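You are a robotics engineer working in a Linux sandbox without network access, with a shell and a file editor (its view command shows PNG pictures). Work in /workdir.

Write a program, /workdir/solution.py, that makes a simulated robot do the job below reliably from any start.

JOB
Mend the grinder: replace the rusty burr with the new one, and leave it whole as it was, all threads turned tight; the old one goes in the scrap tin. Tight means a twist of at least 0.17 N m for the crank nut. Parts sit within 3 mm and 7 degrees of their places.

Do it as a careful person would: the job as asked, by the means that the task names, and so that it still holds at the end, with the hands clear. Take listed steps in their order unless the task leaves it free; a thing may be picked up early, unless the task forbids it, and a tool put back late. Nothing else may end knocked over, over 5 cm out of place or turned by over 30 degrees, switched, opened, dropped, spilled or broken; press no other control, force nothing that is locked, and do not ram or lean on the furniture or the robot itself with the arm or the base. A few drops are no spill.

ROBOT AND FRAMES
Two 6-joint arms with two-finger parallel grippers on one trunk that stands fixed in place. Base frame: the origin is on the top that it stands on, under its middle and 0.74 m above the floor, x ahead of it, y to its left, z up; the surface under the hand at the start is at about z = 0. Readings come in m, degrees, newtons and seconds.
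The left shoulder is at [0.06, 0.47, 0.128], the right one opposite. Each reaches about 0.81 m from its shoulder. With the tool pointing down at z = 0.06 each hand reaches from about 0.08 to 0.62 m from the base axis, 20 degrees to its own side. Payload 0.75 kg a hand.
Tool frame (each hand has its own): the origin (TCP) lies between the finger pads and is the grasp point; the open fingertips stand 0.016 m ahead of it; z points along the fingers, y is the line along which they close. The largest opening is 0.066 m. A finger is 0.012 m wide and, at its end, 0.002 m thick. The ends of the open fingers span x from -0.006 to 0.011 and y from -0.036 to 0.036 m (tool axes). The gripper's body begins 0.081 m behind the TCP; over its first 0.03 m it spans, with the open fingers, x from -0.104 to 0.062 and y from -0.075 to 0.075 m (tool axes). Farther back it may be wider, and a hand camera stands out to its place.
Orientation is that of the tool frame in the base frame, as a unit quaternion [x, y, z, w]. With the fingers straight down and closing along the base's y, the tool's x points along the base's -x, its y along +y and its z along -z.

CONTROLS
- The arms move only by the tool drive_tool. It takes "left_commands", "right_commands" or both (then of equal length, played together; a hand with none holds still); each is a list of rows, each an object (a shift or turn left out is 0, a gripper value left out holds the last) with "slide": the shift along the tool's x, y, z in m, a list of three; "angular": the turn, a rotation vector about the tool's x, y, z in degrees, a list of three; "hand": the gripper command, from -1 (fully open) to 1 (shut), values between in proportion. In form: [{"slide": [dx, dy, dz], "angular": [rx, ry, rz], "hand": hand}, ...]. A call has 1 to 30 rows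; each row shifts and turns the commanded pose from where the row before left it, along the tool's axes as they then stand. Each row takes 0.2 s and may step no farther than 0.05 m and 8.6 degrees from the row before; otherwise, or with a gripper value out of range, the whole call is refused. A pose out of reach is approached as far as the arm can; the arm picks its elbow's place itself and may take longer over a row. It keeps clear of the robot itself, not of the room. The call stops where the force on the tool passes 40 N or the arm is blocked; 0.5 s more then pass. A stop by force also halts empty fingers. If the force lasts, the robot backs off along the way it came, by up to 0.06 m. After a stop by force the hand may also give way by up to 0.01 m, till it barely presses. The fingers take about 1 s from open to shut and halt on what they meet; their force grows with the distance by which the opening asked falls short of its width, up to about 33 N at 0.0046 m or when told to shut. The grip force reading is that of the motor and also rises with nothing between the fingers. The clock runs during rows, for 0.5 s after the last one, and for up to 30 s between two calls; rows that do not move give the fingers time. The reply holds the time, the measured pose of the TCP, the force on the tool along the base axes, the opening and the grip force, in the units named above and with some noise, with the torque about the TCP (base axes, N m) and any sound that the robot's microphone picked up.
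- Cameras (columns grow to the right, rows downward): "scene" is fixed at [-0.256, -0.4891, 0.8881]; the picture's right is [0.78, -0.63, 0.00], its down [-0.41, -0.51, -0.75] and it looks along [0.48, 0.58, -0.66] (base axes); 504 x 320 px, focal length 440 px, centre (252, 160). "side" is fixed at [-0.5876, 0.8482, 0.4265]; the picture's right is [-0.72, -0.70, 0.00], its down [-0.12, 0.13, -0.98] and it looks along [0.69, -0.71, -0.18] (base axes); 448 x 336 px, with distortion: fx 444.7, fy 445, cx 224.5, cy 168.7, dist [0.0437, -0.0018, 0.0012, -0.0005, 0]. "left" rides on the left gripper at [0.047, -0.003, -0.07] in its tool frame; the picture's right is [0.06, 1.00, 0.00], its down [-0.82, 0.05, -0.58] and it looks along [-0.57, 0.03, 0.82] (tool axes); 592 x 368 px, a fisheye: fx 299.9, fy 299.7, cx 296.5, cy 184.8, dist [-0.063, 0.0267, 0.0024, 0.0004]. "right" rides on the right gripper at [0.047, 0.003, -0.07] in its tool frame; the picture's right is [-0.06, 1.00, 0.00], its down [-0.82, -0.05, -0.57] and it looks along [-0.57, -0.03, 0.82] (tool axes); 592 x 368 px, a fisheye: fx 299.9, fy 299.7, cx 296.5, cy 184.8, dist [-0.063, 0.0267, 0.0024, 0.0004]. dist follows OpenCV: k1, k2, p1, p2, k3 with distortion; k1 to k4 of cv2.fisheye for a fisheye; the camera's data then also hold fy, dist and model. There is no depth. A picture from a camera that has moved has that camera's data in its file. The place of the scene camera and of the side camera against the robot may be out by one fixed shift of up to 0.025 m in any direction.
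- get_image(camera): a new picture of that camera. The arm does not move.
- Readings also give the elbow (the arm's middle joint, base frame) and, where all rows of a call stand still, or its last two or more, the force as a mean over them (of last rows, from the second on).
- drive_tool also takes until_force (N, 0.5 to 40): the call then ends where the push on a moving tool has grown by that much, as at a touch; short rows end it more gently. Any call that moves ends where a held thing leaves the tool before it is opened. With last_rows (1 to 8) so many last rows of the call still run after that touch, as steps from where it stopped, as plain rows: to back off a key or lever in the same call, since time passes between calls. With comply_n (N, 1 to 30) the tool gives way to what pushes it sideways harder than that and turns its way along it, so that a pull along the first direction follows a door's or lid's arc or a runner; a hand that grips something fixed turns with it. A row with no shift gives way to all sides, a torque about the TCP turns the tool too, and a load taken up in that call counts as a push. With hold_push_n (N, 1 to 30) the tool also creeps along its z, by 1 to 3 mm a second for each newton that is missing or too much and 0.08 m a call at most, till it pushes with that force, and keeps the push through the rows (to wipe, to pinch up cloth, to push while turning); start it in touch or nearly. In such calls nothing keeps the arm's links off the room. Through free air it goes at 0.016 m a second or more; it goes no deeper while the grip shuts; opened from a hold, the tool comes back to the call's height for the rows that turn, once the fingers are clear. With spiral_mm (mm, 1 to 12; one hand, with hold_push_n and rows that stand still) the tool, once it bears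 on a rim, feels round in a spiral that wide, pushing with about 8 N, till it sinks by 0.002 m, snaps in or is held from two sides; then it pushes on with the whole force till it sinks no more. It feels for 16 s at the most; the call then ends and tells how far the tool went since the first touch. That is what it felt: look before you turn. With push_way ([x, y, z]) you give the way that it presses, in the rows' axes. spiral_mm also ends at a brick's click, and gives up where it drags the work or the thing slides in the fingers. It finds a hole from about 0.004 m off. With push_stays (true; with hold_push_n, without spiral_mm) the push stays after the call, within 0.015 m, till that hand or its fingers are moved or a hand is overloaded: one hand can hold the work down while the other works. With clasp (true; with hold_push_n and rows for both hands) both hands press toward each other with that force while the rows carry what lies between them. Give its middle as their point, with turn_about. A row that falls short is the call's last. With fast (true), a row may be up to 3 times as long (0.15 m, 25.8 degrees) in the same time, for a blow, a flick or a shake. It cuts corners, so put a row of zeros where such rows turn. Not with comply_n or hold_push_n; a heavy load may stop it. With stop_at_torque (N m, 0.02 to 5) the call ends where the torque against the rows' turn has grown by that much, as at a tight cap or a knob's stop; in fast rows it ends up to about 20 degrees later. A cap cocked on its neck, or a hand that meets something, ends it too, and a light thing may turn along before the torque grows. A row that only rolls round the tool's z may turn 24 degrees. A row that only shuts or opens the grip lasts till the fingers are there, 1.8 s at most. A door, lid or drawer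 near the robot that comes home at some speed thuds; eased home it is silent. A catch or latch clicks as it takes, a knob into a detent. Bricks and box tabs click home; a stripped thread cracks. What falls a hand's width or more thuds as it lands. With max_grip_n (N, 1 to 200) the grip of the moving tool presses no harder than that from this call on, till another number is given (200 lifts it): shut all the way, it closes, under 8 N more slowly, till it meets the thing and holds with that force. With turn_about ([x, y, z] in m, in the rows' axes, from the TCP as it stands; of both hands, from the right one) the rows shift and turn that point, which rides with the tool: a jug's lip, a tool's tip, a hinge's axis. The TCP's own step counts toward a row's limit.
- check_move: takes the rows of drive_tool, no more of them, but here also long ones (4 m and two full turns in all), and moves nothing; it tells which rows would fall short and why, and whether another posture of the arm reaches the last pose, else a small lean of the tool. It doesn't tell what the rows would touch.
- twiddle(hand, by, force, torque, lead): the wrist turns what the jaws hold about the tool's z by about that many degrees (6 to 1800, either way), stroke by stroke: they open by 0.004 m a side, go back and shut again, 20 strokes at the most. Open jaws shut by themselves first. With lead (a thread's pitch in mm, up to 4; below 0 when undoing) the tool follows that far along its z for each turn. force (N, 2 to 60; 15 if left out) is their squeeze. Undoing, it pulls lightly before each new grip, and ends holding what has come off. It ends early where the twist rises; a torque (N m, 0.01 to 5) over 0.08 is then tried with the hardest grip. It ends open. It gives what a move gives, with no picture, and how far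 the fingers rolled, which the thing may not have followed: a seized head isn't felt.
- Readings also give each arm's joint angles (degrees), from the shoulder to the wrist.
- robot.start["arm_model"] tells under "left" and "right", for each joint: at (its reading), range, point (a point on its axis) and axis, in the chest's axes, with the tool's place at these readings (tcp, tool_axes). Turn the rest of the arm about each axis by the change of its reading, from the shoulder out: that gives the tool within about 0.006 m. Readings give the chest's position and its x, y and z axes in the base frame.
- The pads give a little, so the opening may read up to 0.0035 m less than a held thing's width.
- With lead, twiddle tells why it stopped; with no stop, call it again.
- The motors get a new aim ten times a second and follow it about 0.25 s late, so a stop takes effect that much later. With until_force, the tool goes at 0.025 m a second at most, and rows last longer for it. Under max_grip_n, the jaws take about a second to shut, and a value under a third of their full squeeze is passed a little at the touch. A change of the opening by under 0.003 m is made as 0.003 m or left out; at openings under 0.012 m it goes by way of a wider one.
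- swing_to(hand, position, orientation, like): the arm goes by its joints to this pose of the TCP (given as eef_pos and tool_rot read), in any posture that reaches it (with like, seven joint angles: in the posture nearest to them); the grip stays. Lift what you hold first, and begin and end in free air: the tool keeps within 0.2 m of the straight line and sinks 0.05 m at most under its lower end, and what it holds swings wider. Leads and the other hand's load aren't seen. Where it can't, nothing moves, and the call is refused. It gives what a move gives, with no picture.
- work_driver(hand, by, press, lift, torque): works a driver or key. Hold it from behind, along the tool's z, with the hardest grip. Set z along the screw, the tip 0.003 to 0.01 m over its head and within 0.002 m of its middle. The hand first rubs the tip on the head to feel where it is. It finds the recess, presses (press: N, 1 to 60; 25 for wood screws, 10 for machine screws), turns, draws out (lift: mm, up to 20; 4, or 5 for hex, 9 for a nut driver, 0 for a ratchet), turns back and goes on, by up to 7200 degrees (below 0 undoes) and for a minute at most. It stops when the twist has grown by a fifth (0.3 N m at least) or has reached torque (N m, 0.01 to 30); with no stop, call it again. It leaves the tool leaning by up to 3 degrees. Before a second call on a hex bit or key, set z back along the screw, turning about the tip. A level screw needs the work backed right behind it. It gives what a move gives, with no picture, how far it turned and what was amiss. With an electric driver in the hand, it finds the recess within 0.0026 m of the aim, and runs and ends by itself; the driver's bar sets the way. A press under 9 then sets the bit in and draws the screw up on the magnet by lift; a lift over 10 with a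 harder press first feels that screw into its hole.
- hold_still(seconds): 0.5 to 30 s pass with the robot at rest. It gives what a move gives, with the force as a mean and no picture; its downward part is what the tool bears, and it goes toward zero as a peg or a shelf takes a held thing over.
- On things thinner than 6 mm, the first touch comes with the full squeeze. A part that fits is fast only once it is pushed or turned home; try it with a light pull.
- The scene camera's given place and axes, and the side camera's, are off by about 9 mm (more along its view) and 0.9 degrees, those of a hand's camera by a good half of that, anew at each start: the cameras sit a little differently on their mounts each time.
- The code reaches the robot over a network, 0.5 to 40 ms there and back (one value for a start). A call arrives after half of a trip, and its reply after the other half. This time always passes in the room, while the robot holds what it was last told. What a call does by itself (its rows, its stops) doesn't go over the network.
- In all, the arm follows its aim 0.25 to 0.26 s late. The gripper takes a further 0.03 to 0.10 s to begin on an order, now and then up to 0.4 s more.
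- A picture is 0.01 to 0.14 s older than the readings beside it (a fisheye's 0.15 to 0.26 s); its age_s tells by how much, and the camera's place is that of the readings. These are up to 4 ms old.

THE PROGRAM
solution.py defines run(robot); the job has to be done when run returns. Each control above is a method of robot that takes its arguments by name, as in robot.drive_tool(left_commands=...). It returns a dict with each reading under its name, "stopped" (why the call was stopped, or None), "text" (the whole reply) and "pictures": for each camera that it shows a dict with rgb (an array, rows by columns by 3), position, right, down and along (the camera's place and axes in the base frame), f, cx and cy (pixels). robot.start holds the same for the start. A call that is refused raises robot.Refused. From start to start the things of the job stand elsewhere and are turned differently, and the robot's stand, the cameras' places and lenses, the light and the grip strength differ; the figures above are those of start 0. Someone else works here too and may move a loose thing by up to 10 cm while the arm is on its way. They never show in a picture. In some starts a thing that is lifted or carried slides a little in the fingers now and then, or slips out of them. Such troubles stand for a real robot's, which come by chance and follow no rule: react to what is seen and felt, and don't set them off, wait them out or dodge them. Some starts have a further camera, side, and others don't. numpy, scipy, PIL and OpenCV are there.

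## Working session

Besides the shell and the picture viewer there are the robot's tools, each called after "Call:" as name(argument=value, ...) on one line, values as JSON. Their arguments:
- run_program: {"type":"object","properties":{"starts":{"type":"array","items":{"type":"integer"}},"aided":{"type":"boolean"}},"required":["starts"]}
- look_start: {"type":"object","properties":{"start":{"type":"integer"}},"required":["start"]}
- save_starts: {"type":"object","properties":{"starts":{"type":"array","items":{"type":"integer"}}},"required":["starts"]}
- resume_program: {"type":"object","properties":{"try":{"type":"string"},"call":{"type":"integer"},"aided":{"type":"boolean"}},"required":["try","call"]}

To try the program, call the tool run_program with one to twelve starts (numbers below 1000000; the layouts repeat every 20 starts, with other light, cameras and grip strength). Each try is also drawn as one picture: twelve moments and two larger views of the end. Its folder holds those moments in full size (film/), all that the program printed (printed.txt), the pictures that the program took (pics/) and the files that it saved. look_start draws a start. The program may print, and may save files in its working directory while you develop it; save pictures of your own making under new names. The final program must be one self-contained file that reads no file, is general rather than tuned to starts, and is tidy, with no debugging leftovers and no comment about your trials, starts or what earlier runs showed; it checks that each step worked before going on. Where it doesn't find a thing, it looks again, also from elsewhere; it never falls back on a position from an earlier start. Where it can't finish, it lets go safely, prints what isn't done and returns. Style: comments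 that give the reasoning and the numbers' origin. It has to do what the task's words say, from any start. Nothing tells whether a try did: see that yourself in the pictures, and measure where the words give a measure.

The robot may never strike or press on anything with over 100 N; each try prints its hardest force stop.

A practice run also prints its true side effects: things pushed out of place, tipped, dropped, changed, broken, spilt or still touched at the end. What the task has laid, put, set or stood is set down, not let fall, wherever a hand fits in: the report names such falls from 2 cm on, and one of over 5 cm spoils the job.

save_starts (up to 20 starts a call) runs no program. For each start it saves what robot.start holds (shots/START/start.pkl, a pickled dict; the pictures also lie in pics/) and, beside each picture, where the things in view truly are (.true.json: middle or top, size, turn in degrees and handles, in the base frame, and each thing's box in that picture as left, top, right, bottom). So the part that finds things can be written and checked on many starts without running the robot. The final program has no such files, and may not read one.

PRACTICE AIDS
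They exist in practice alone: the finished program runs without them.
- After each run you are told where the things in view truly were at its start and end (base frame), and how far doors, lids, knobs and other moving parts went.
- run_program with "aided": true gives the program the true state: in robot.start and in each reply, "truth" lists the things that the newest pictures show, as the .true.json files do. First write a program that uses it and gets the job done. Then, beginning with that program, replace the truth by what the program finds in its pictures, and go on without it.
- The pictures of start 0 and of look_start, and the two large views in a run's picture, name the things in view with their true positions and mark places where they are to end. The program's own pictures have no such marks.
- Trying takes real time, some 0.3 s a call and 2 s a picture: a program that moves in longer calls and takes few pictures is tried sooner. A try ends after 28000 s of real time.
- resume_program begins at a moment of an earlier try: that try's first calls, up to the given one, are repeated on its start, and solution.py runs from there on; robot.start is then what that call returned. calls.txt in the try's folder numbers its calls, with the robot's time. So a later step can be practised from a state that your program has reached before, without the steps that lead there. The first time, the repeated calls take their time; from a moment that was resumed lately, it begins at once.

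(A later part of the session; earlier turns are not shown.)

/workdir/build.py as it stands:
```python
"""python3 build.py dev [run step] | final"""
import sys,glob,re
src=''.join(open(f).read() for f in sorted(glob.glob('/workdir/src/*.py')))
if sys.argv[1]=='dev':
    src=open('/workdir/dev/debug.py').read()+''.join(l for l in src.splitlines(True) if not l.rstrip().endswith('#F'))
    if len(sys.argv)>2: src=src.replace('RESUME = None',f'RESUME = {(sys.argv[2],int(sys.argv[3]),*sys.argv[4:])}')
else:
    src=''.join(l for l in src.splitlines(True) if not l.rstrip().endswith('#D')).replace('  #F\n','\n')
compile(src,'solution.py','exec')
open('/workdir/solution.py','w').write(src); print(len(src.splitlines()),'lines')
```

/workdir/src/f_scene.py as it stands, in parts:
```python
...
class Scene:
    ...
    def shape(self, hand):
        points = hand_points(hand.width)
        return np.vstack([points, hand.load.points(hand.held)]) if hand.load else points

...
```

View /workdir/runs/043_start153/film/11_716s.png

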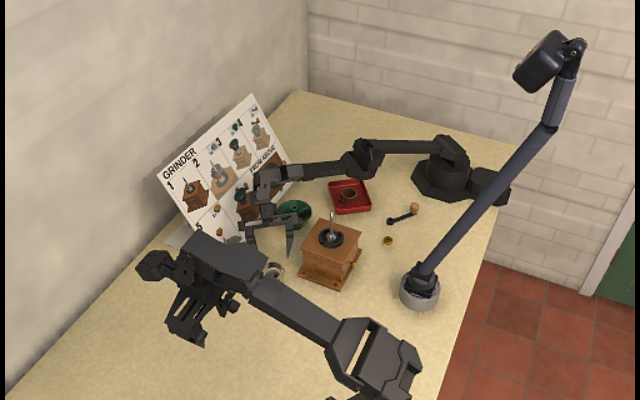

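```bash
cd /workdir && ls runs/043_start153/pics | grep png | tr '\n' ' '; echo; cat runs/043_start153/pics/395_right.json; echo; cat runs/043_start153/pics/391_right.json; echo; cat dev/debug.py; cat dev/full.py; cat dev/zoom.py; grep -n "#D\|#F" src/*.py
```

```text
000_left.png 000_right.png 000_scene.png 000_side.png 006_right.png 010_right.png 014_right.png 018_right.png 022_right.png 027_left.png 031_left.png 035_left.png 038_left.png 042_left.png 048_right.png 052_right.png 056_right.png 122_right.png 127_right.png 145_right.png 148_right.png 153_right.png 156_right.png 166_right.png 170_right.png 193_right.png 197_right.png 201_right.png 204_right.png 214_right.png 217_right.png 237_right.png 240_right.png 245_right.png 248_right.png 254_right.png 259_right.png 278_right.png 283_left.png 289_left.png 292_left.png 300_left.png 310_left.png 313_left.png 317_right.png 322_left.png 325_left.png 328_left.png 333_right.png 337_left.png 340_left.png 344_left.png 347_left.png 351_right.png 355_right.png 359_left.png 363_left.png 367_left.png 371_right.png 376_right.png 383_right.png 386_right.png 391_right.png 395_right.png 
{"position": [0.4088, 0.0623, 0.1433], "right": [0.8654, 0.4579, -0.2034], "down": [0.413, -0.8818, -0.2279], "along": [-0.2837, 0.1132, -0.9522], "f": 299.9, "cx": 296.5, "cy": 184.8, "fy": 299.7, "dist": [-0.063, 0.0267, 0.0024, 0.0004], "model": "fisheye", "age_s": 0.196}
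{"position": [0.4295, 0.0357, 0.1658], "right": [0.8825, 0.425, -0.2014], "down": [0.3804, -0.8969, -0.2255], "along": [-0.2765, 0.1223, -0.9532], "f": 299.9, "cx": 296.5, "cy": 184.8, "fy": 299.7, "dist": [-0.063, 0.0267, 0.0024, 0.0004], "model": "fisheye", "age_s": 0.175}
# ---- development helpers, prepended to the development build only
import pickle, os, sys, time, json
import numpy as np
np.set_printoptions(suppress=True, precision=2, linewidth=220)
RESUME = None
class Rec:
    def __init__(s, robot):
        s.robot=robot; s.start=robot.start; s.Refused=robot.Refused; s.n=0; s.f=open('out.txt','w'); s.last=robot.start
        s.truth={}; s.log=open('log.pkl','wb'); s.pics=0; s.fits=open('fits.pkl','wb'); s.t0=time.time()
        s.keep('start',{},robot.start)
    def keep(s,n,k,r):
        for t in r.get('truth') or []:
            if 'centre' in t or 'top' in t: s.truth[t['name']]=dict(t,call=s.n)
        if 't' in r: s.last=r
        pickle.dump((n,k,r),s.log); s.log.flush()
    def __getattr__(s,n):
        def f(**k):
            r=getattr(s.robot,n)(**k); s.n+=1
            if n=='get_image': s.pics+=1
            s.keep(n,k,r)
            if r.get('stopped'): say('  stopped:',r['stopped'][:110])
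            for l in r.get('text','').split('\n'):
                if 'sound' in l.lower() or 'heard' in l.lower(): say('  ',l[:150])
            return r
        return f
REC=None
def recorded(robot):
    global REC
    REC=Rec(robot); return REC
def say(*a):
    if REC is None: print(*a)
    else: print(f'[{REC.n} p{REC.pics} {REC.last.get("t",0):.0f}s]',*a,file=REC.f,flush=True)
def mmdeg(g): return np.r_[g[:3]*1000,g[3:]/DEG]
NAMES={'grinder':'grinder hopper','crank':'grinder crank','hopper':'grinder hopper'}
def versus(thing,hand=None):
    T=thing.T if hand is None else hand.T@hand.held
    m=(T@thing.middle)[:3,3]
    s=f'at {np.round(m*1000,1)} yaw {yaw_of(T)/DEG:.1f} tilt {tilt_of(T)/DEG:.1f}'
    t=REC and REC.truth.get(NAMES.get(thing.name,thing.name))
    if t: s+=f' | truth@{t["call"]} {np.array(t.get("centre",t.get("top")))*1000} yaw {t.get("yaw",0)+90} tilt {t.get("tilt")}'
    return s
def trace(view,thing,solids,hiding,guess,found):
    if REC is None: return
    if not hasattr(view,'n'): view.n=REC.pics
    e=outline(view,solids,found.T,hiding,4) if found.count else outline(view,solids,inv(view.T)@guess,hiding,4)
    g=np.zeros(0,bool)
    if len(e.pixels):
        off,sure=find_edges(view,e,2); g=(sure>0)&(np.abs(off)<1.2)
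    pickle.dump(dict(pic=view.n,call=REC.n,name=thing.name,px=e.pixels,good=g,share=found.share,count=found.count,T=found.T,guess=inv(view.T)@guess,cam=view.T),REC.fits); REC.fits.flush()
def checkpoint(job,k):
    class P(pickle.Pickler):
        def persistent_id(p,o):
            if o is REC: return 'robot'
            if isinstance(o,type) and globals().get(o.__name__) is o: return 'class:'+o.__name__
    P(open(f'ck{k}.pkl','wb')).dump((REC.n,job)); say('checkpoint',k,'call',REC.n)
def resumed(make):
    if not RESUME: return make(),0
    class U(pickle.Unpickler):
        def persistent_load(p,i): return REC if i=='robot' else globals()[i[6:]]
    REC.n,old=U(open(f'/workdir/runs/{RESUME[0]}/ck{RESUME[1]}.pkl','rb')).load()
    for a,b in zip(old.everything,[body(),tin(),nut(),crank(),hopper(),burr("rusty burr", "rust", "rust"), burr("new burr", "steel", "mirror")]):
        T,seen,upset=a.T,a.seen,getattr(a,'upset',False); a.__dict__.update(b.__dict__); a.T,a.seen,a.upset=T,seen,upset
    old.room.robot=Room([h.shoulder for h in old.hands]).robot
    if RESUME[2:]:
        getattr(old,RESUME[2]).upset=True; getattr(old,RESUME[2]).seen=False
        for h in old.hands: h.read(REC.start); h.reset_command()
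    return old,RESUME[1]
"""full.py run:pics name : whole pictures with the best fit"""
import sys; sys.path.insert(0,'/workdir/dev')
from load import *
ims=[]; name=sys.argv[2]; s=float(sys.argv[3]) if len(sys.argv)>3 else 0.9
for spec in sys.argv[1].split('+'):
    run,idx=spec.split(':'); P=pictures(run); F=list(stream(f'/workdir/runs/{run}/fits.pkl'))
    for i in map(int,idx.split(',')):
        fs=[f for f in F if f['pic']==i and f['name']==name and len(f['px'])]
        v=View(P[i][0]); sets=[]; t=''
        if fs:
            f=max(fs,key=lambda f:f['count']*(1.5-0.5/max(f['share'],.01))); sets=[(f['px'][f['good']],(255,255,0)),(f['px'][~f['good']],(255,0,255))]; t=f"{f['share']:.2f}/{f['count']}"
        ims.append(draw(v,sets if len(sys.argv)<5 else [],s,text=f'{run[4:]} {i} {t}'))
grid(ims,int(1600//(592*s)),'/workdir/v/a.png')
"""zoom.py run pics name [half]: crops round the best fit of a thing"""
import sys; sys.path.insert(0,'/workdir/dev')
from load import *
ims=[]
name=sys.argv[2]; S=int(sys.argv[3]) if len(sys.argv)>3 else 400
for spec in sys.argv[1].split('+'):
    run,idx=spec.split(':'); P=pictures(run); F=list(stream(f'/workdir/runs/{run}/fits.pkl'))
    for i in map(int,idx.split(',')):
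        fs=[f for f in F if f['pic']==i and f['name']==name and len(f['px'])]
        if not fs: print('none',i); continue
        f=max(fs,key=lambda f:f['count']*(1.5-0.5/max(f['share'],.01))); v=View(P[i][0])
        lo,hi=f['px'].min(0),f['px'].max(0); px=(lo+hi)/2; half=(hi-lo).max()*0.65+4; s=S/2/half
        M=np.array([[-s,0,S/2+s*px[0]],[0,-s,S/2+s*px[1]]])
        im=cv2.warpAffine(np.ascontiguousarray(P[i][0]['rgb'][:,:,::-1]),M,(S,S),flags=cv2.INTER_CUBIC)
        for u,g in zip(f['px'],f['good']): cv2.circle(im,tuple(np.round((M@np.r_[u,1])*8).astype(int)),10,(255,255,0) if g else (255,0,255),-1,cv2.LINE_AA,3)
        cv2.putText(im,f"{run[4:]} {i} {f['share']:.2f}/{f['count']}",(3,14),0,0.5,(0,255,255),1); ims.append(im)
grid(ims,1600//S,'/workdir/v/a.png')
src/d_hand.py:301:        say("fingers", self.side, found.share, mmdeg(gap(self.eye, inv(found.T))))  #D
src/e_room.py:105:    trace(view, thing, solids or thing.solids, hiding, guess, found)  #D
src/e_room.py:201:        say("leaflet", best[0], foot, yaw and yaw / DEG)  #D
src/f_scene.py:159:        say("  calibrate", hand.side, mmdeg(error(x)), round(found.share, 2), found.count)  #D
src/f_scene.py:228:        say("    known", thing.name, round(best.share, 2), best.count)  #D
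src/f_scene.py:237:                say("    blob", place, round(found.share, 2), found.count, round(tilt_of(found.T) / DEG))  #D
src/f_scene.py:260:        say("  note", thing.name, versus(thing))  #D
src/f_scene.py:285:            say("  mounted", part.name, mmdeg(self.misfit(part)), round(best.share, 2), versus(part))  #D
src/f_scene.py:310:            say("  weigh", part.name, "[] as before", round(best.share, 2))  #D
src/f_scene.py:314:            say("  weigh", part.name, mmdeg(gap(hand.held @ pose(part.pad * UP), held @ pose(part.pad * UP))), round(best.share, 2), best.count)  #D
src/f_scene.py:412:        say("survey", versus(self.body), [hand.offset / DEG for hand in self.hands])  #D
src/g_job.py:107:            say("plan", part.name, where, way.hand.side, round(way.cost, 2), "turn", round(heading_of(way.grip.T) / DEG), "lean", round(180 - tilt_of(way.grip.T) / DEG), way.to, round(tilt_of(part.laying(way.grip)[0]) / DEG))  #D
src/g_job.py:173:                    say("parking", part.name, part.centre(P), round(heading_of(P @ grip.T) / DEG), round(least, 2), round(cost, 2))  #D
src/g_job.py:207:        say("  at grip", mmdeg(gap(T, hand.T)))  #D
src/g_job.py:268:        say("  down", mmdeg(gap(goal @ inv(hand.held), hand.T)), hand.force)  #D
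src/g_job.py:297:            say("    creep", mmdeg(gap(T, hand.T)), round(behind / MM, 1), hand.force)  #D
src/g_job.py:307:                say("    peck", x / MM, y / MM, turn / DEG)  #D
src/g_job.py:329:        say("  over gate", mmdeg(gap(T, hand.T)), versus(part, hand))  #D
src/g_job.py:335:        say("  home", mmdeg(gap(goal @ inv(hand.held), hand.T)), versus(part, hand))  #D
src/g_job.py:354:            say("  bite at", round(left / MM, 1), apply(inv(self.body.T), hand.T[:3, 3]) * 1000, hand.width)  #D
src/g_job.py:364:        say("  stroke", round(start / DEG), round(hand.q[5] / DEG), hand.twist, hand.width)  #D
src/g_job.py:376:            say("  pull", self.height(hand, start) * 1000, hand.force)  #D
src/g_job.py:430:                    say("  tight", idle, np.array(twists), hand.width)  #D
src/g_job.py:432:            say("  not tight", idle, np.array(twists), hand.width)  #D
src/g_job.py:497:                say("SETBACK", setback)  #D
src/g_job.py:515:            say("SETBACK opening", lost)  #D
src/g_job.py:572:    robot = recorded(robot)  #D
src/g_job.py:573:    job = Job(robot)  #F
src/g_job.py:574:    job, first = resumed(lambda: Job(robot))  #D
src/g_job.py:576:    del steps[:first]  #D
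src/g_job.py:579:            say("=====", steps[0][0]); checkpoint(job, 10 - len(steps))  #D
src/g_job.py:585:        say("STOPPED", trouble)  #D
src/g_job.py:587:    say("END", len(steps), robot.last["t"])  #D
```

```bash
cd /workdir && cat > dev/sheet.py <<'E'
"""sheet.py run n1,n2,... [scale]: the run's own saved pictures side by side"""
import sys,glob,cv2,numpy as np
run=sys.argv[1]; s=float(sys.argv[3]) if len(sys.argv)>3 else 0.66; ims=[]
for n in sys.argv[2].split(','):
    f=glob.glob(f'/workdir/runs/{run}/pics/{int(n):03d}_*.png')[0]
    im=cv2.resize(cv2.imread(f),None,fx=s,fy=s,interpolation=cv2.INTER_AREA if s<1 else cv2.INTER_CUBIC); cv2.putText(im,f.split('/')[-1][:-4],(3,14),0,0.5,(0,255,255),1); ims.append(im)
c=int(1600//ims[0].shape[1])
while len(ims)%c: ims.append(ims[0]*0)
cv2.imwrite('/workdir/v/a.png',np.vstack([np.hstack(ims[i:i+c]) for i in range(0,len(ims),c)]))
E
python3 dev/sheet.py 043_start153 289,292,300,310,313,317,322,325,328,333,337,340,344,347,351,355,359,363,367,371,376,383,386,391,395 0.54
```

```text
(no output)
```

View /workdir/v/a.png

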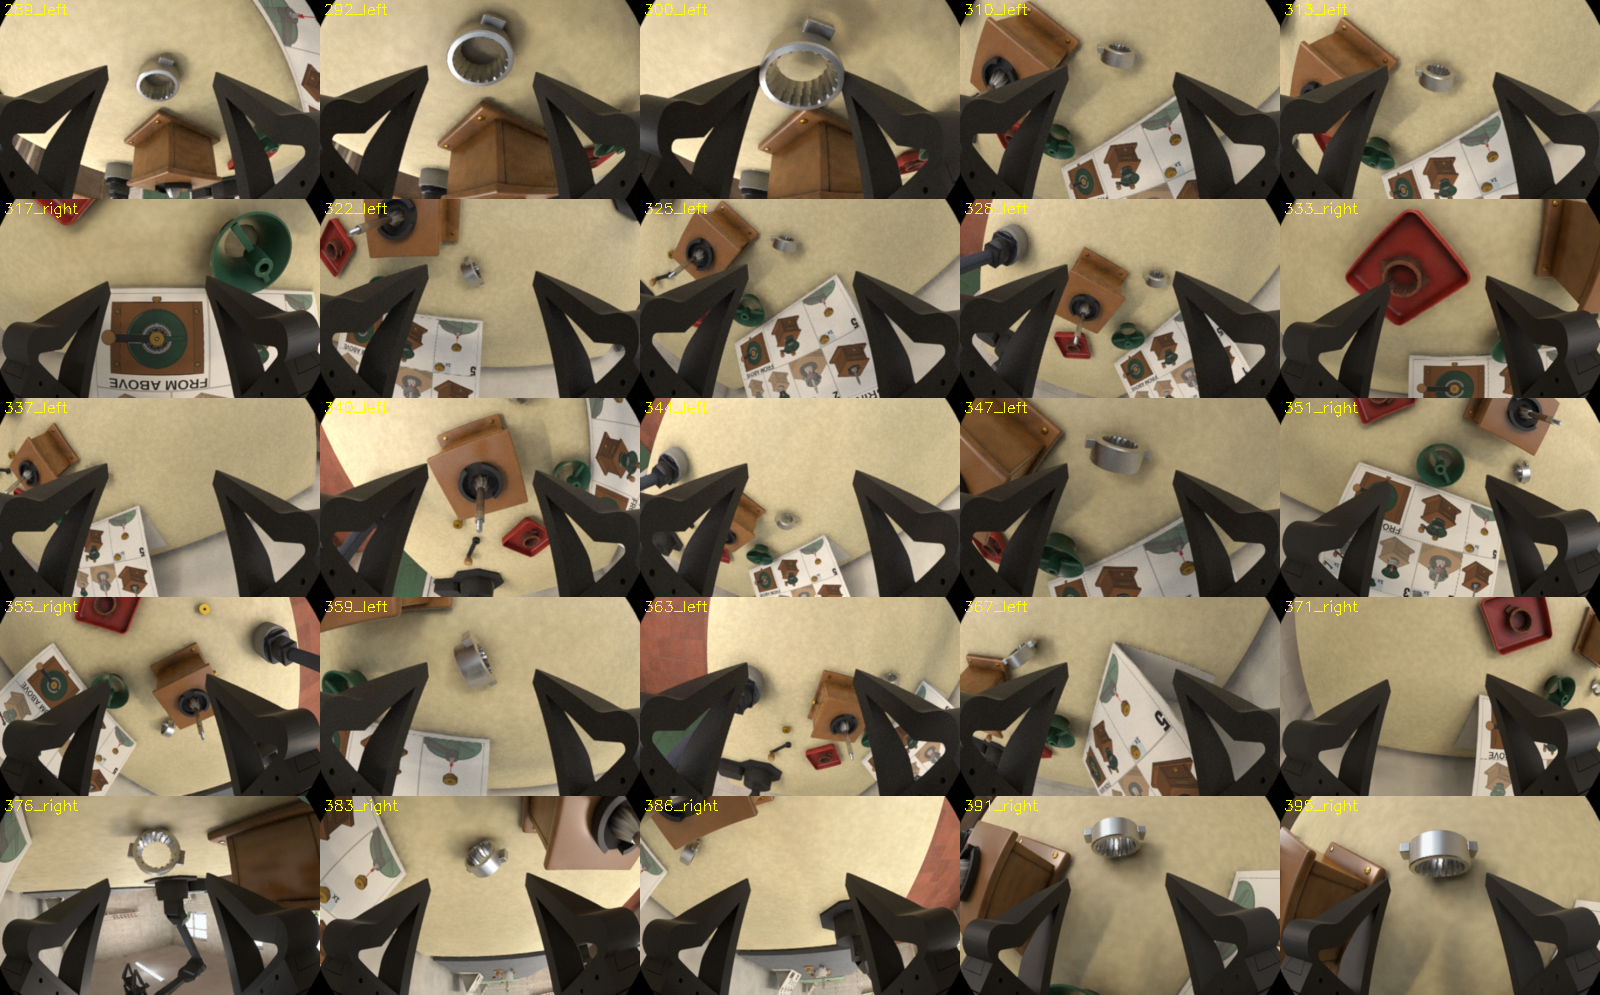

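```bash
cd /workdir && cp solution.py final_043.py && cp -r src src_v10 && python3 build.py dev && cat dev/load.py dev/brief.sh dev/ed.py dev/cover.py | head -150; ls dev
```

```text
2308 lines
import glob,pickle,sys
import numpy as np
np.set_printoptions(suppress=True,precision=2,linewidth=200)
exec(compile(open('/workdir/dev/debug.py').read()+''.join(open(f).read() for f in sorted(glob.glob('/workdir/src/*.py'))),'core','exec'))
from plot import grid
def draw(view,sets,s=2,crop=None,gain=1,text=None):
    im=cv2.resize(np.clip(view.rgb[:,:,::-1]*gain,0,255).astype(np.uint8),None,fx=s,fy=s,interpolation=cv2.INTER_CUBIC)
    for uv,c in sets:
        for u in uv: cv2.circle(im,tuple(np.round(((u+0.5)*s-0.5)*8).astype(int)),8,c,-1,cv2.LINE_AA,3)
    im=im[::-1,::-1]
    if crop: im=im[int(crop[1]*s):int(crop[3]*s),int(crop[0]*s):int(crop[2]*s)]
    im=np.ascontiguousarray(im)
    if text: cv2.putText(im,text,(3,14),0,0.5,(0,255,255),1)
    return im
def marks(view,edge):
    if len(edge.pixels)==0: return []
    off,sure=find_edges(view,edge,2); g=(sure>0)&(np.abs(off)<1.2)
    return [(edge.pixels[g],(255,255,0)),(edge.pixels[~g],(255,0,255))]
def shots(path,cam=None):
    L=pickle.load(open(path+'/log.pkl','rb')); out=[]; last=L[0][2]
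    for n,k,r in L:
        if n=='note' : continue
        if 'left_eef_pos' in r: last=r
        if n=='get_image' and (cam is None or k['camera']==cam): out.append((View(r['pictures'][k['camera']]),last,k['camera'],r.get('truth')))
    return L[0][2],out
def read_pose(r,cam): return pose(r[cam+'_eef_pos'],Rotation.from_quat(r[cam+'_tool_rot']).as_matrix())

def stream(path):
    f=open(path,'rb')
    while True:
        try: yield pickle.load(f)
        except (EOFError,pickle.UnpicklingError): return
def pictures(run):
    out=[None]; last=None
    for n,k,r in stream(f'/workdir/runs/{run}/log.pkl'):
        if 'left_eef_pos' in r: last=r
        if n=='get_image': out.append((r['pictures'][k['camera']],k['camera'],last,r.get('truth')))
    return out
#!/bin/bash
# brief.sh NNN : one summary block per start
for d in /workdir/runs/$1_*; do echo "== $(basename $d) $(tail -1 $d/out.txt | cut -c1-60) pecks $(grep -c ' peck ' $d/out.txt) asbefore $(grep -c 'as before' $d/out.txt)"; grep -E "SETBACK|STOPPED|not tight|not weighed" $d/out.txt | cut -c1-150; done
def sub(path, old, new, count=1):
    path='/workdir/src/'+path
    s=open(path).read(); assert old in s, (path, old); open(path,'w').write(s.replace(old,new,count))
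def between(path, a, b, new):
    path='/workdir/src/'+path
    s=open(path).read(); i=s.index(a); j=s.index(b,i+1) if b else len(s); open(path,'w').write(s[:i]+new+s[j:])
A,B,C,D,E,F,G='a_base.py','b_vision.py','c_model.py','d_hand.py','e_room.py','f_scene.py','g_job.py'
"""cover.py seed0 n : how often a part that has fallen near the grinder leaves the planner no grip"""
import sys,time; sys.path.insert(0,'/workdir/dev')
from lj import *
import load, os
load.say=lambda *a:None
runs={}
for d in sorted(glob.glob('/workdir/runs/03[0-6]*/ck5.pkl')):
    r=d.split('/')[-2]
    if os.path.exists(d.replace('ck5','ck0')) and os.path.exists(d.replace('ck5','ck8')): runs[int(r.split('start')[1])%20]=r
def free(job,thing,T):
    h=job.room.heights(job.things(thing))>0.013
    pts=thing.points(T); pts=np.vstack([pts,(pts+pts.mean(0))/2])
    return not job.room.at(h,pts).any() and pts[:,0].min()>-0.03 and not job.over(job.body,thing.centre(T),(0.075,0.09)) and not job.over(job.tin,thing.centre(T),(0.085,0.075))
def case(seed):
    rng=np.random.default_rng(seed); lay=list(runs)[seed%len(runs)]
    k=int(rng.integers(1,9)); job=loadjob(runs[lay],k)
    r=Room([h.shoulder for h in job.hands]); job.room.robot=r.robot
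    job.parking=lambda hand,part,grip,where: next((P for _,P in job.spaces(hand,part,grip,where)),None)
    part,where=[(job.nut,'seat'),(job.crank,'seat'),(job.hopper,'seat'),(job.old,'tin'),(job.new,'seat'),(job.hopper,'seat'),(job.crank,'seat'),(job.nut,'seat')][k-1]
    a=job.body.T[:3,3]; b=(job.tin.centre() if k==4 else part.centre() if k>4 else a+0.2*toward(rng.uniform(0,7)))
    for _ in range(200):
        R=rot(rng.uniform(0,7)*UP)@part.rests[rng.integers(len(part.rests))]
        if len(part.rests)>1 and part.period==0: R=R@rot(rng.uniform(0,7)*UP)
        near=a+rng.uniform(0,1)*(b-a)
        T=part.lying(near*(1,1,0)+rng.uniform(0,0.11)*toward(rng.uniform(0,7)),R)
        if free(job,part,T): part.T=T; break
    else: return None
    part.upset=True
    return job,part,where,k,lay
if __name__=='__main__':
  for seed in (range(int(sys.argv[1]),int(sys.argv[2])) if sys.argv[2:] else map(int,open('/tmp/none.txt'))):
    c=case(seed)
    if not c: continue
    job,part,where,k,lay=c; t=time.time()
    floors=job.floors_at(part,'table')
    n=sum(job.price(floors,w,part,part.T)<math.inf for w in job.ways(part,where)+job.rough_ways(floors,part))
    if not n and part in (job.nut,job.crank):
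        for o in (job.crank,job.hopper):
            if o is not part: o.T=pose((0,0.6,-0.1))@o.T
        floors=job.floors_at(part,'table'); n=-sum(job.price(floors,w,part,part.T)<math.inf for w in job.ways(part,where)+job.rough_ways(floors,part))
    rel=apply(inv(job.body.T),part.centre())
    print(seed,'OK  ' if n else 'NONE',n,part.name,'k',k,'lay',lay,'at',part.centre()[:2],'rel',rel[:2],f'tilt {tilt_of(part.T)/DEG:.0f} {time.time()-t:.0f}s',flush=True)
__pycache__
ba.py
brief.sh
cal.py
calls.py
cover.py
cover2.py
creepstat.py
debug.py
dims.py
drops.py
ed.py
exp.py
exp_check.py
exp_creep.py
exp_drop.py
exp_spiral.py
falsedeck.py
fing.py
fing2.py
full.py
gate.py
gatefit.py
gateset.pkl
gateset.py
geo.py
homes.py
hopinsp.py
hopyaw.py
idtest.py
kin.py
lag.py
lags.py
lagspan.py
lj.py
load.py
mast.py
motion.py
mountset.pkl
mountset.py
mounttest.py
nutend.py
nutfit.py
nutset.pkl
nutset.py
nutturns.py
p.pkl
plansim.py
plot.py
sagset.py
see.py
sheet.py
spottest.py
stats.py
t1.py
trace.py
truthat.py
tumbleset.pkl
tumbleset.py
tumbletest.py
turnrows.pkl
turnscore.py
turnset.pkl
turnset.py
turntest.py
vis.py
weighset.pkl
weighset.py
weightest.py
zoom.py
```

Call:
run_program(starts=[153], aided=true)

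```text
start 153: the program ran to its end; ended at 909 s after 610 calls; force stops 0; side effects: none; picture: runs/044_start153/film.png
truly, at the start (base frame, m): new burr middle [0.354, 0.114, 0.011], turned 16.0 degrees; grinder hopper middle [0.245, 0.0, 0.138], turned -90.0 degrees; grinder crank middle [0.245, -0.042, 0.189], turned -90.0 degrees; crank nut middle [0.245, 0.0, 0.188], turned -90.0 degrees; rusty burr middle [0.245, 0.0, 0.108], turned -90.0 degrees; scrap tin top [0.298, -0.256, 0.004], turned -54.0 degrees; scrap tin middle [0.298, -0.256, 0.013], turned -54.0 degrees; grinder drawer middle [0.227, 0.0, 0.028], slid to 0.0 (shut 0.0, open 0.065); leaflet middle [0.587, -0.075, 0.133], turned -93.0 degrees
truly, at the end (base frame, m): new burr middle [0.245, 0.0, 0.108], turned 92.0 degrees; grinder hopper middle [0.245, 0.0, 0.138], turned -90.0 degrees; grinder crank middle [0.245, -0.042, 0.189], turned -90.0 degrees; crank nut middle [0.245, 0.0, 0.189], turned -44.0 degrees; rusty burr middle [0.299, -0.254, 0.015], turned -118.0 degrees; scrap tin top [0.298, -0.256, 0.004], turned -54.0 degrees; scrap tin middle [0.298, -0.256, 0.013], turned -54.0 degrees
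truly, parts that move: grinder drawer slides from 0 (shut) to 65 (open) mm: 0 at the start, 0 to 0 on the way, 0 at the end
Trying again: the crank does not lie as it did.
Trying again: the crank slipped out of the fingers.
The grinder is mended; its crank nut is turned to 0.26 N m.
```

```bash
cd /workdir && cat > solution.py <<'E'
import pickle
def run(robot):
    s=robot.start
    for k,v in s.items():
        if k.startswith('right_') or k in('t','stopped'): print(k,v)
    print(s.get('text','')[:500])
E
grep -n "=====\|checkpoint\|parking\|note hopper\|note crank\|note new" runs/044_start153/out.txt | head -50
```

```text
3:[2 p0 2s] ===== find the grinder, the new burr and the tin
4:[2 p0 2s] checkpoint 0 call 2
61:[33 p10 58s]   note new burr at [361.3 106.8   9.6] yaw 103.3 tilt 0.0 | truth@33 [354. 114.  11.] yaw 106.0 tilt 0
62:[33 p10 58s] ===== take the crank nut off
63:[33 p10 58s] checkpoint 1 call 33
65:[37 p11 83s] parking crank nut [ 0.13 -0.14  0.01] 108 1.0 1.0
101:[119 p16 244s]   note crank nut at [ 131.3 -140.6    6.5] yaw 33.1 tilt 0.0 | truth@119 [ 132. -140.    7.] yaw 98.0 tilt 0
102:[119 p16 244s] ===== take the crank off
103:[119 p16 244s] checkpoint 2 call 119
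105:[122 p17 250s] parking crank [ 0.07 -0.24  0.02] 117 1.16 1.16
120:[156 p22 292s]   note crank at [  73.2 -240.7   19.8] yaw 26.9 tilt 0.0 | truth@156 [  74. -241.   20.] yaw 28.0 tilt 0
121:[156 p22 292s] ===== take the hopper off
122:[156 p22 292s] checkpoint 3 call 156
124:[159 p23 298s] parking hopper [ 0.39 -0.14  0.03] 15 1.62 1.62
142:[196 p28 342s]   note hopper at [ 392.4 -138.9   29.7] yaw -75.1 tilt 0.0 | truth@196 [ 393. -135.   31.] yaw -74.0 tilt 0
143:[196 p28 342s] ===== put the rusty burr in the tin
144:[196 p28 342s] checkpoint 4 call 196
168:[236 p34 394s] ===== seat the new burr
169:[236 p34 394s] checkpoint 5 call 236
171:[240 p35 405s]   note new burr at [359.  110.4   9.7] yaw 105.7 tilt 0.0 | truth@240 [354. 114.  11.] yaw 106.0 tilt 0
174:[245 p36 415s]   note new burr at [358.8 112.    9.7] yaw 105.5 tilt 0.0 | truth@245 [354. 114.  11.] yaw 106.0 tilt 0
180:[248 p37 418s]   note new burr at [359.1 110.9   9.6] yaw 105.5 tilt 0.0 | truth@248 [354. 114.  11.] yaw 106.0 tilt 0
219:[305 p40 483s] ===== put the hopper back
220:[305 p40 483s] checkpoint 6 call 305
222:[309 p41 494s]   note hopper at [ 392.7 -138.9   29.7] yaw -75.2 tilt 0.0 | truth@309 [ 393. -135.   31.] yaw -74.0 tilt 0
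225:[313 p42 498s]   note hopper at [ 392.9 -138.2   29.8] yaw -74.5 tilt 0.0 | truth@313 [ 393. -135.   31.] yaw -74.0 tilt 0
227:[316 p43 502s]   note hopper at [ 392.3 -138.    29.8] yaw -74.8 tilt 0.0 | truth@316 [ 393. -135.   31.] yaw -74.0 tilt 0
276:[382 p46 565s] ===== put the crank back
277:[382 p46 565s] checkpoint 7 call 382
279:[385 p47 571s]   note crank at [  71.7 -240.5   18.8] yaw 26.8 tilt 0.0 | truth@385 [  74. -241.   20.] yaw 28.0 tilt 0
289:[389 p48 575s]   note crank at [ 117.  -297.7   18.6] yaw 31.5 tilt 0.0 | truth@389 [ 120. -297.   20.] yaw 33.0 tilt 0
292:[395 p49 590s]   note crank at [ 118.7 -298.2   18.4] yaw 31.8 tilt 0.0 | truth@395 [ 120. -297.   20.] yaw 33.0 tilt 0
295:[399 p50 594s]   note crank at [ 118.  -298.5   18.7] yaw 31.8 tilt 0.0 | truth@399 [ 120. -297.   20.] yaw 33.0 tilt 0
297:[402 p51 597s]   note crank at [ 117.  -298.    19.2] yaw 31.9 tilt 0.0 | truth@402 [ 120. -297.   20.] yaw 33.0 tilt 0
302:[416 p52 613s]   note crank at [ 117.7 -295.    18.6] yaw 31.5 tilt 0.0 | truth@416 [ 118. -294.   20.] yaw 33.0 tilt 0
305:[420 p53 617s]   note crank at [ 116.4 -295.6   18.8] yaw 31.7 tilt 0.0 | truth@420 [ 118. -294.   20.] yaw 33.0 tilt 0
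307:[423 p54 620s]   note crank at [ 115.1 -294.9   19.1] yaw 31.7 tilt 0.0 | truth@423 [ 118. -294.   20.] yaw 33.0 tilt 0
346:[475 p57 674s] ===== screw the crank nut tight
347:[475 p57 674s] checkpoint 8 call 475
349:[478 p58 679s]   note crank nut at [ 130.2 -140.     5.7] yaw 33.1 tilt 0.0 | truth@478 [ 132. -140.    7.] yaw 98.0 tilt 0
352:[482 p59 686s]   note crank nut at [ 132.  -140.9    5.5] yaw 33.1 tilt 0.0 | truth@482 [ 132. -140.    7.] yaw 98.0 tilt 0
354:[485 p60 689s]   note crank nut at [ 130.5 -141.1    6.7] yaw 33.1 tilt 0.0 | truth@485 [ 132. -140.    7.] yaw 98.0 tilt 0
410:[599 p63 893s] ===== see that all is in its place
411:[599 p63 893s] checkpoint 9 call 599
```

Call:
resume_program(try="043_start153", call=355, aided=true)

```text
start 153: the program ran to its end; ended at 673 s after 0 calls; force stops 1, the hardest at 40 N; side effects: none; picture: runs/045_start153/film.png
truly, at the start (base frame, m): new burr middle [0.354, 0.114, 0.011], turned 16.0 degrees; grinder hopper middle [0.245, 0.0, 0.138], turned -90.0 degrees; grinder crank middle [0.245, -0.042, 0.189], turned -90.0 degrees; crank nut middle [0.245, 0.0, 0.188], turned -90.0 degrees; rusty burr middle [0.245, 0.0, 0.108], turned -90.0 degrees; scrap tin top [0.298, -0.256, 0.004], turned -54.0 degrees; scrap tin middle [0.298, -0.256, 0.013], turned -54.0 degrees; grinder drawer middle [0.227, 0.0, 0.028], slid to 0.0 (shut 0.0, open 0.065); leaflet middle [0.587, -0.075, 0.133], turned -93.0 degrees
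truly, at the end (base frame, m): new burr middle [0.361, 0.106, 0.025], turned 31.0 degrees; grinder hopper middle [0.401, -0.097, 0.031], turned -126.0 degrees; grinder crank middle [0.127, -0.248, 0.02], turned -128.0 degrees; crank nut middle [0.133, -0.138, 0.007], turned 19.0 degrees; rusty burr middle [0.301, -0.257, 0.015], turned -118.0 degrees; scrap tin top [0.298, -0.256, 0.004], turned -54.0 degrees; grinder drawer middle [0.227, 0.0, 0.028], slid to 0.0 (shut 0.0, open 0.065); leaflet middle [0.587, -0.075, 0.133], turned -93.0 degrees; scrap tin middle [0.298, -0.256, 0.013], turned -54.0 degrees
truly, parts that move: grinder drawer slides from 0 (shut) to 65 (open) mm: 0 at the start, 0 to 0 on the way, 0 at the end
stopped stopped in row 1 (right hand): the force on the tool passed its limit at 40 N (the readings are from after the stop); the commanded pose is now the measured one
t 672.9
right_eef_pos [0.3738, 0.0943, 0.0809]
right_tool_rot [0.47, 0.775, 0.16, -0.391]
right_wrist_force [-8.5, -9.6, 1.2]
right_ft_torque [0.07, -0.07, 0.0]
right_gripper_width 0.0659
right_gripper_force 0.2
right_joint angles [47.5, 66.9, 0.0, 19.6, 49.2, 83.9, 108.8]
right_elbow [0.2618, -0.2492, 0.1909]
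t: 672.9
left_eef_pos: [0.2674, 0.4661, 0.3253]
left_tool_rot: [-0.004, 1.0, -0.029, 0.003]
left_wrist_force: [0.7, -0.8, 0.0]
left_ft_torque: [0.0, -0.03, -0.02]
left_gripper_width: 0.066
left_gripper_force: 0.0
left_joint angles: [-2.1, -25.7, 0.0, 96.1, 3.5, 109.4, -0.5]
left_elbow: [-0.0159, 0.467, 0.4241]
right_eef_pos: [0.3738, 0.0943, 0.0809]
right_tool_rot: [0.47, 0.775, 0.16, -0.391]
right_wrist_force: [-8.5, -9.6, 1.2]
right_ft_torque: [0.07, -0.07, 0.0]
right_gripper_width: 0.0659
rig
```

Call:
resume_program(try="043_start153", call=354, aided=true)

```text
start 153: the program ran to its end; ended at 672 s after 0 calls; force stops 0; side effects: none; picture: runs/046_start153/film.png
truly, at the start (base frame, m): new burr middle [0.354, 0.114, 0.011], turned 16.0 degrees; grinder hopper middle [0.245, 0.0, 0.138], turned -90.0 degrees; grinder crank middle [0.245, -0.042, 0.189], turned -90.0 degrees; crank nut middle [0.245, 0.0, 0.188], turned -90.0 degrees; rusty burr middle [0.245, 0.0, 0.108], turned -90.0 degrees; scrap tin top [0.298, -0.256, 0.004], turned -54.0 degrees; scrap tin middle [0.298, -0.256, 0.013], turned -54.0 degrees; grinder drawer middle [0.227, 0.0, 0.028], slid to 0.0 (shut 0.0, open 0.065); leaflet middle [0.587, -0.075, 0.133], turned -93.0 degrees
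truly, at the end (base frame, m): new burr middle [0.361, 0.106, 0.025], turned 31.0 degrees; grinder hopper middle [0.401, -0.097, 0.031], turned -126.0 degrees; grinder crank middle [0.127, -0.248, 0.02], turned -128.0 degrees; crank nut middle [0.133, -0.138, 0.007], turned 19.0 degrees; rusty burr middle [0.301, -0.257, 0.015], turned -118.0 degrees; scrap tin top [0.298, -0.256, 0.004], turned -54.0 degrees; grinder drawer middle [0.227, 0.0, 0.028], slid to 0.0 (shut 0.0, open 0.065); leaflet middle [0.587, -0.075, 0.133], turned -93.0 degrees; scrap tin middle [0.298, -0.256, 0.013], turned -54.0 degrees
truly, parts that move: grinder drawer slides from 0 (shut) to 65 (open) mm: 0 at the start, 0 to 0 on the way, 0 at the end
stopped None
t 671.9
right_eef_pos [0.3724, 0.0923, 0.0639]
right_tool_rot [0.477, 0.773, 0.147, -0.392]
right_wrist_force [-21.4, -24.1, 7.5]
right_ft_torque [-0.01, -0.16, 0.0]
right_gripper_width 0.0659
right_gripper_force 0.2
right_joint angles [47.5, 67.5, 0.0, 21.4, 49.1, 83.3, 108.2]
right_elbow [0.2628, -0.2492, 0.1879]
t: 671.9
left_eef_pos: [0.2675, 0.4661, 0.3252]
left_tool_rot: [-0.004, 1.0, -0.029, 0.003]
left_wrist_force: [0.8, -0.8, -0.1]
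left_ft_torque: [0.0, -0.03, -0.02]
left_gripper_width: 0.066
left_gripper_force: 0.0
left_joint angles: [-2.1, -25.7, 0.0, 96.1, 3.5, 109.4, -0.5]
left_elbow: [-0.0159, 0.467, 0.4241]
right_eef_pos: [0.3724, 0.0923, 0.0639]
right_tool_rot: [0.477, 0.773, 0.147, -0.392]
right_wrist_force: [-21.4, -24.1, 7.5]
right_ft_torque: [-0.01, -0.16, 0.0]
right_gripper_width: 0.06
```

```bash
cd /workdir && cp final_043.py solution.py
```

```text
(no output)
```

```bash
cd /workdir && cat dev/lj.py dev/tumbleset.py dev/tumbletest.py; cat runs/043_start153/pics/310_left.json; echo; cat runs/043_start153/pics/000_left.json
```

```text
import sys; sys.path.insert(0,'/workdir/dev')
from load import *
import load
def loadjob(run,k):
    class U(pickle.Unpickler):
        def persistent_load(p,i): return None if i=='robot' else getattr(load,i[6:])
    n,old=U(open(f'/workdir/runs/{run}/ck{k}.pkl','rb')).load()
    for a,b in zip(old.everything,[body(),tin(),nut(),crank(),hopper(),burr("rusty burr", "rust", "rust"), burr("new burr", "steel", "mirror")]):
        T,seen=a.T,a.seen; a.__dict__.update(b.__dict__); a.T,a.seen=T,seen
    return old
def views(run):
    P=pictures(run); cams={}
    for f in stream(f'/workdir/runs/{run}/fits.pkl'): cams[f['pic']]=f['cam']
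    out={}
    for i in cams:
        if i: v=View(P[i][0]); v.T=cams[i]; out[i]=v
    return out
def topmap(v,z,x=(-0.15,0.3),y=(0.25,0.7),cell=0.0006):
    X,Y=np.meshgrid(np.arange(x[1],x[0],-cell),np.arange(y[1],y[0],-cell),indexing='ij')
    px=v.project(apply(inv(v.T),np.dstack([X,Y,0*X+z])))
    im=cv2.remap(np.clip(v.rgb[:,:,::-1]*1.6,0,255).astype(np.uint8),px[...,0].astype(np.float32),px[...,1].astype(np.float32),cv2.INTER_LINEAR)
    return im,(lambda p:(int((y[1]-p[1])/cell),int((x[1]-p[0])/cell)))
"""collects pictures of tumbled parts with the truth"""
import sys; sys.path.insert(0,'/workdir/dev')
from spottest import *
import drops,os
out=[]
for d in drops.samples():
    if d['t']['call']>0 and not (d['part']=='new burr' and d['run'] in ('023_start13','023_start3','023_start7')):
        out.append(dict(run=d['run'],i=d['tag'],name=d['part'],pic=d['pic'],cam=d['cam'],eye=d['eye'],width=d['width'],c=np.array(d['t']['centre']),tilt=d['t']['tilt'],body=d['body'],tin=None))
for path in sorted(glob.glob('/workdir/runs/0[2-9]*_start*')):
    run=path.split('/')[-1]
    if not (os.path.exists(path+'/fits.pkl') and os.path.exists(path+'/ck1.pkl')): continue
    txt=open(path+'/out.txt').read()
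    if 'slipped' not in txt: continue
    try: job=loadjob(run,1)
    except Exception as e: print(run,'skip',repr(e)[:60]); continue
    P=pictures(run); cams={}; names={}
    for f in stream(path+'/fits.pkl'): cams[f['pic']]=f['cam']; names.setdefault(f['pic'],set()).add(f['name'])
    for i in cams:
        if i==0 or i>=len(P): continue
        truth=P[i][3] or []
        if run=='036_start103' and i>=39: truth=[dict(name='new burr',centre=[0.125,-0.045,0.025],tilt=90)]
        if run=='036_start90' and i in (22,23,55,57,58): truth=[dict(name='grinder crank',centre=[0.099,-0.248,0.009],tilt=163)]
        for t in truth:
            name={'grinder crank':'crank','grinder hopper':'hopper'}.get(t['name'],t['name'])
            if name in names[i] and 'centre' in t and t.get('tilt',0)>25 and t['centre'][2]<0.045:
                h=job.hands[P[i][1]=='right']; v=View(P[i][0]); v.T=cams[i]; w=P[i][2][P[i][1]+'_gripper_width']
                if w>0.06 and v.shows(v.project(apply(inv(v.T),np.array(t['centre'])))[None],20)[0]:
                    out.append(dict(run=run,i=i,name=name,pic=P[i][0],cam=cams[i],eye=h.eye,width=w,c=np.array(t['centre']),tilt=t['tilt'],body=job.body.T,tin=job.tin.T))
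pickle.dump(out,open('/workdir/dev/tumbleset.pkl','wb'))
print(sorted(Counter((d['name'],int(round(d['tilt']/15)*15)) for d in out).items()))
"""tumbletest.py name [v]: finds tumbled parts afresh"""
import sys,time; sys.path.insert(0,'/workdir/dev')
from see import *
D=[d for d in pickle.load(open('/workdir/dev/tumbleset.pkl','rb')) if sys.argv[1] in d['name']]
J=loadjob('036_start103',1)
def one(d):
    v=View(d['pic']); v.T=d['cam']; hide_fingers(v,d['width'],inv(d['eye']))
    for t in J.everything: t.T=None; t.upset=True
    J.body.T=d['body']; J.body.seen=True; J.tin.T=d['tin']; J.room.leaflet*=0
    th=[t for t in J.everything if t.name==d['name']][0]; t0=time.time(); f=J.sighting(v,th); dt=time.time()-t0
    dist=np.linalg.norm(v.T[:3,3]-d['c']); err=np.linalg.norm((th.centre(f.T)-d['c'])[:2]); tilt=tilt_of(f.T)/DEG
    res='miss' if not f.count else 'false' if err>0.03 else 'ok' if abs(tilt-d['tilt'])<15 and err<0.02 else 'tilt'
    T=f.T if f.count and res!='false' else th.lying(d['c']*(1,1,0),np.eye(3))
    return res,dist,dt,f"{d['run']} {d['i']} t{d['tilt']} d{dist:.2f} -> {res} {tilt:.0f} err {err*1000:.0f} {f.share:.2f}/{f.count}",zoomed(v,th,T,f"{d['run'][:3]}.{d['run'][9:]}.{d['i']} t{d['tilt']} {res} {tilt:.0f}",200),d['tilt']
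if __name__=='__main__':
    R=Pool(2).map(one,D,1)
    for lo,hi in ((0,25),(25,140),(140,181)):
        print(f'tilt {lo}-{hi} near',dict(Counter(r[0] for r in R if r[1]<0.22 and lo<=r[5]<hi)),'far',dict(Counter(r[0] for r in R if r[1]>=0.22 and lo<=r[5]<hi)))
    print('time',np.mean([r[2] for r in R]))
    bad=[r for r in R if r[0]!='ok']
    if len(sys.argv)>2: print('\n'.join(r[3] for r in bad))
    if bad: grid([r[4] for r in bad][:32],8,'/workdir/v/a.png')
{"position": [0.3109, 0.1706, 0.2555], "right": [0.7123, 0.6996, -0.0553], "down": [0.6054, -0.5728, 0.5527], "along": [0.3551, -0.4271, -0.8315], "f": 299.9, "cx": 296.5, "cy": 184.8, "fy": 299.7, "dist": [-0.063, 0.0267, 0.0024, 0.0004], "model": "fisheye", "age_s": 0.163}
{"position": [0.2537, 0.4662, 0.4212], "right": [-0.063, 0.998, 0.003], "down": [0.8268, 0.0505, 0.5602], "along": [0.559, 0.0378, -0.8283], "f": 299.9, "cx": 296.5, "cy": 184.8, "fy": 299.7, "dist": [-0.063, 0.0267, 0.0024, 0.0004], "model": "fisheye", "age_s": 0.178}
```

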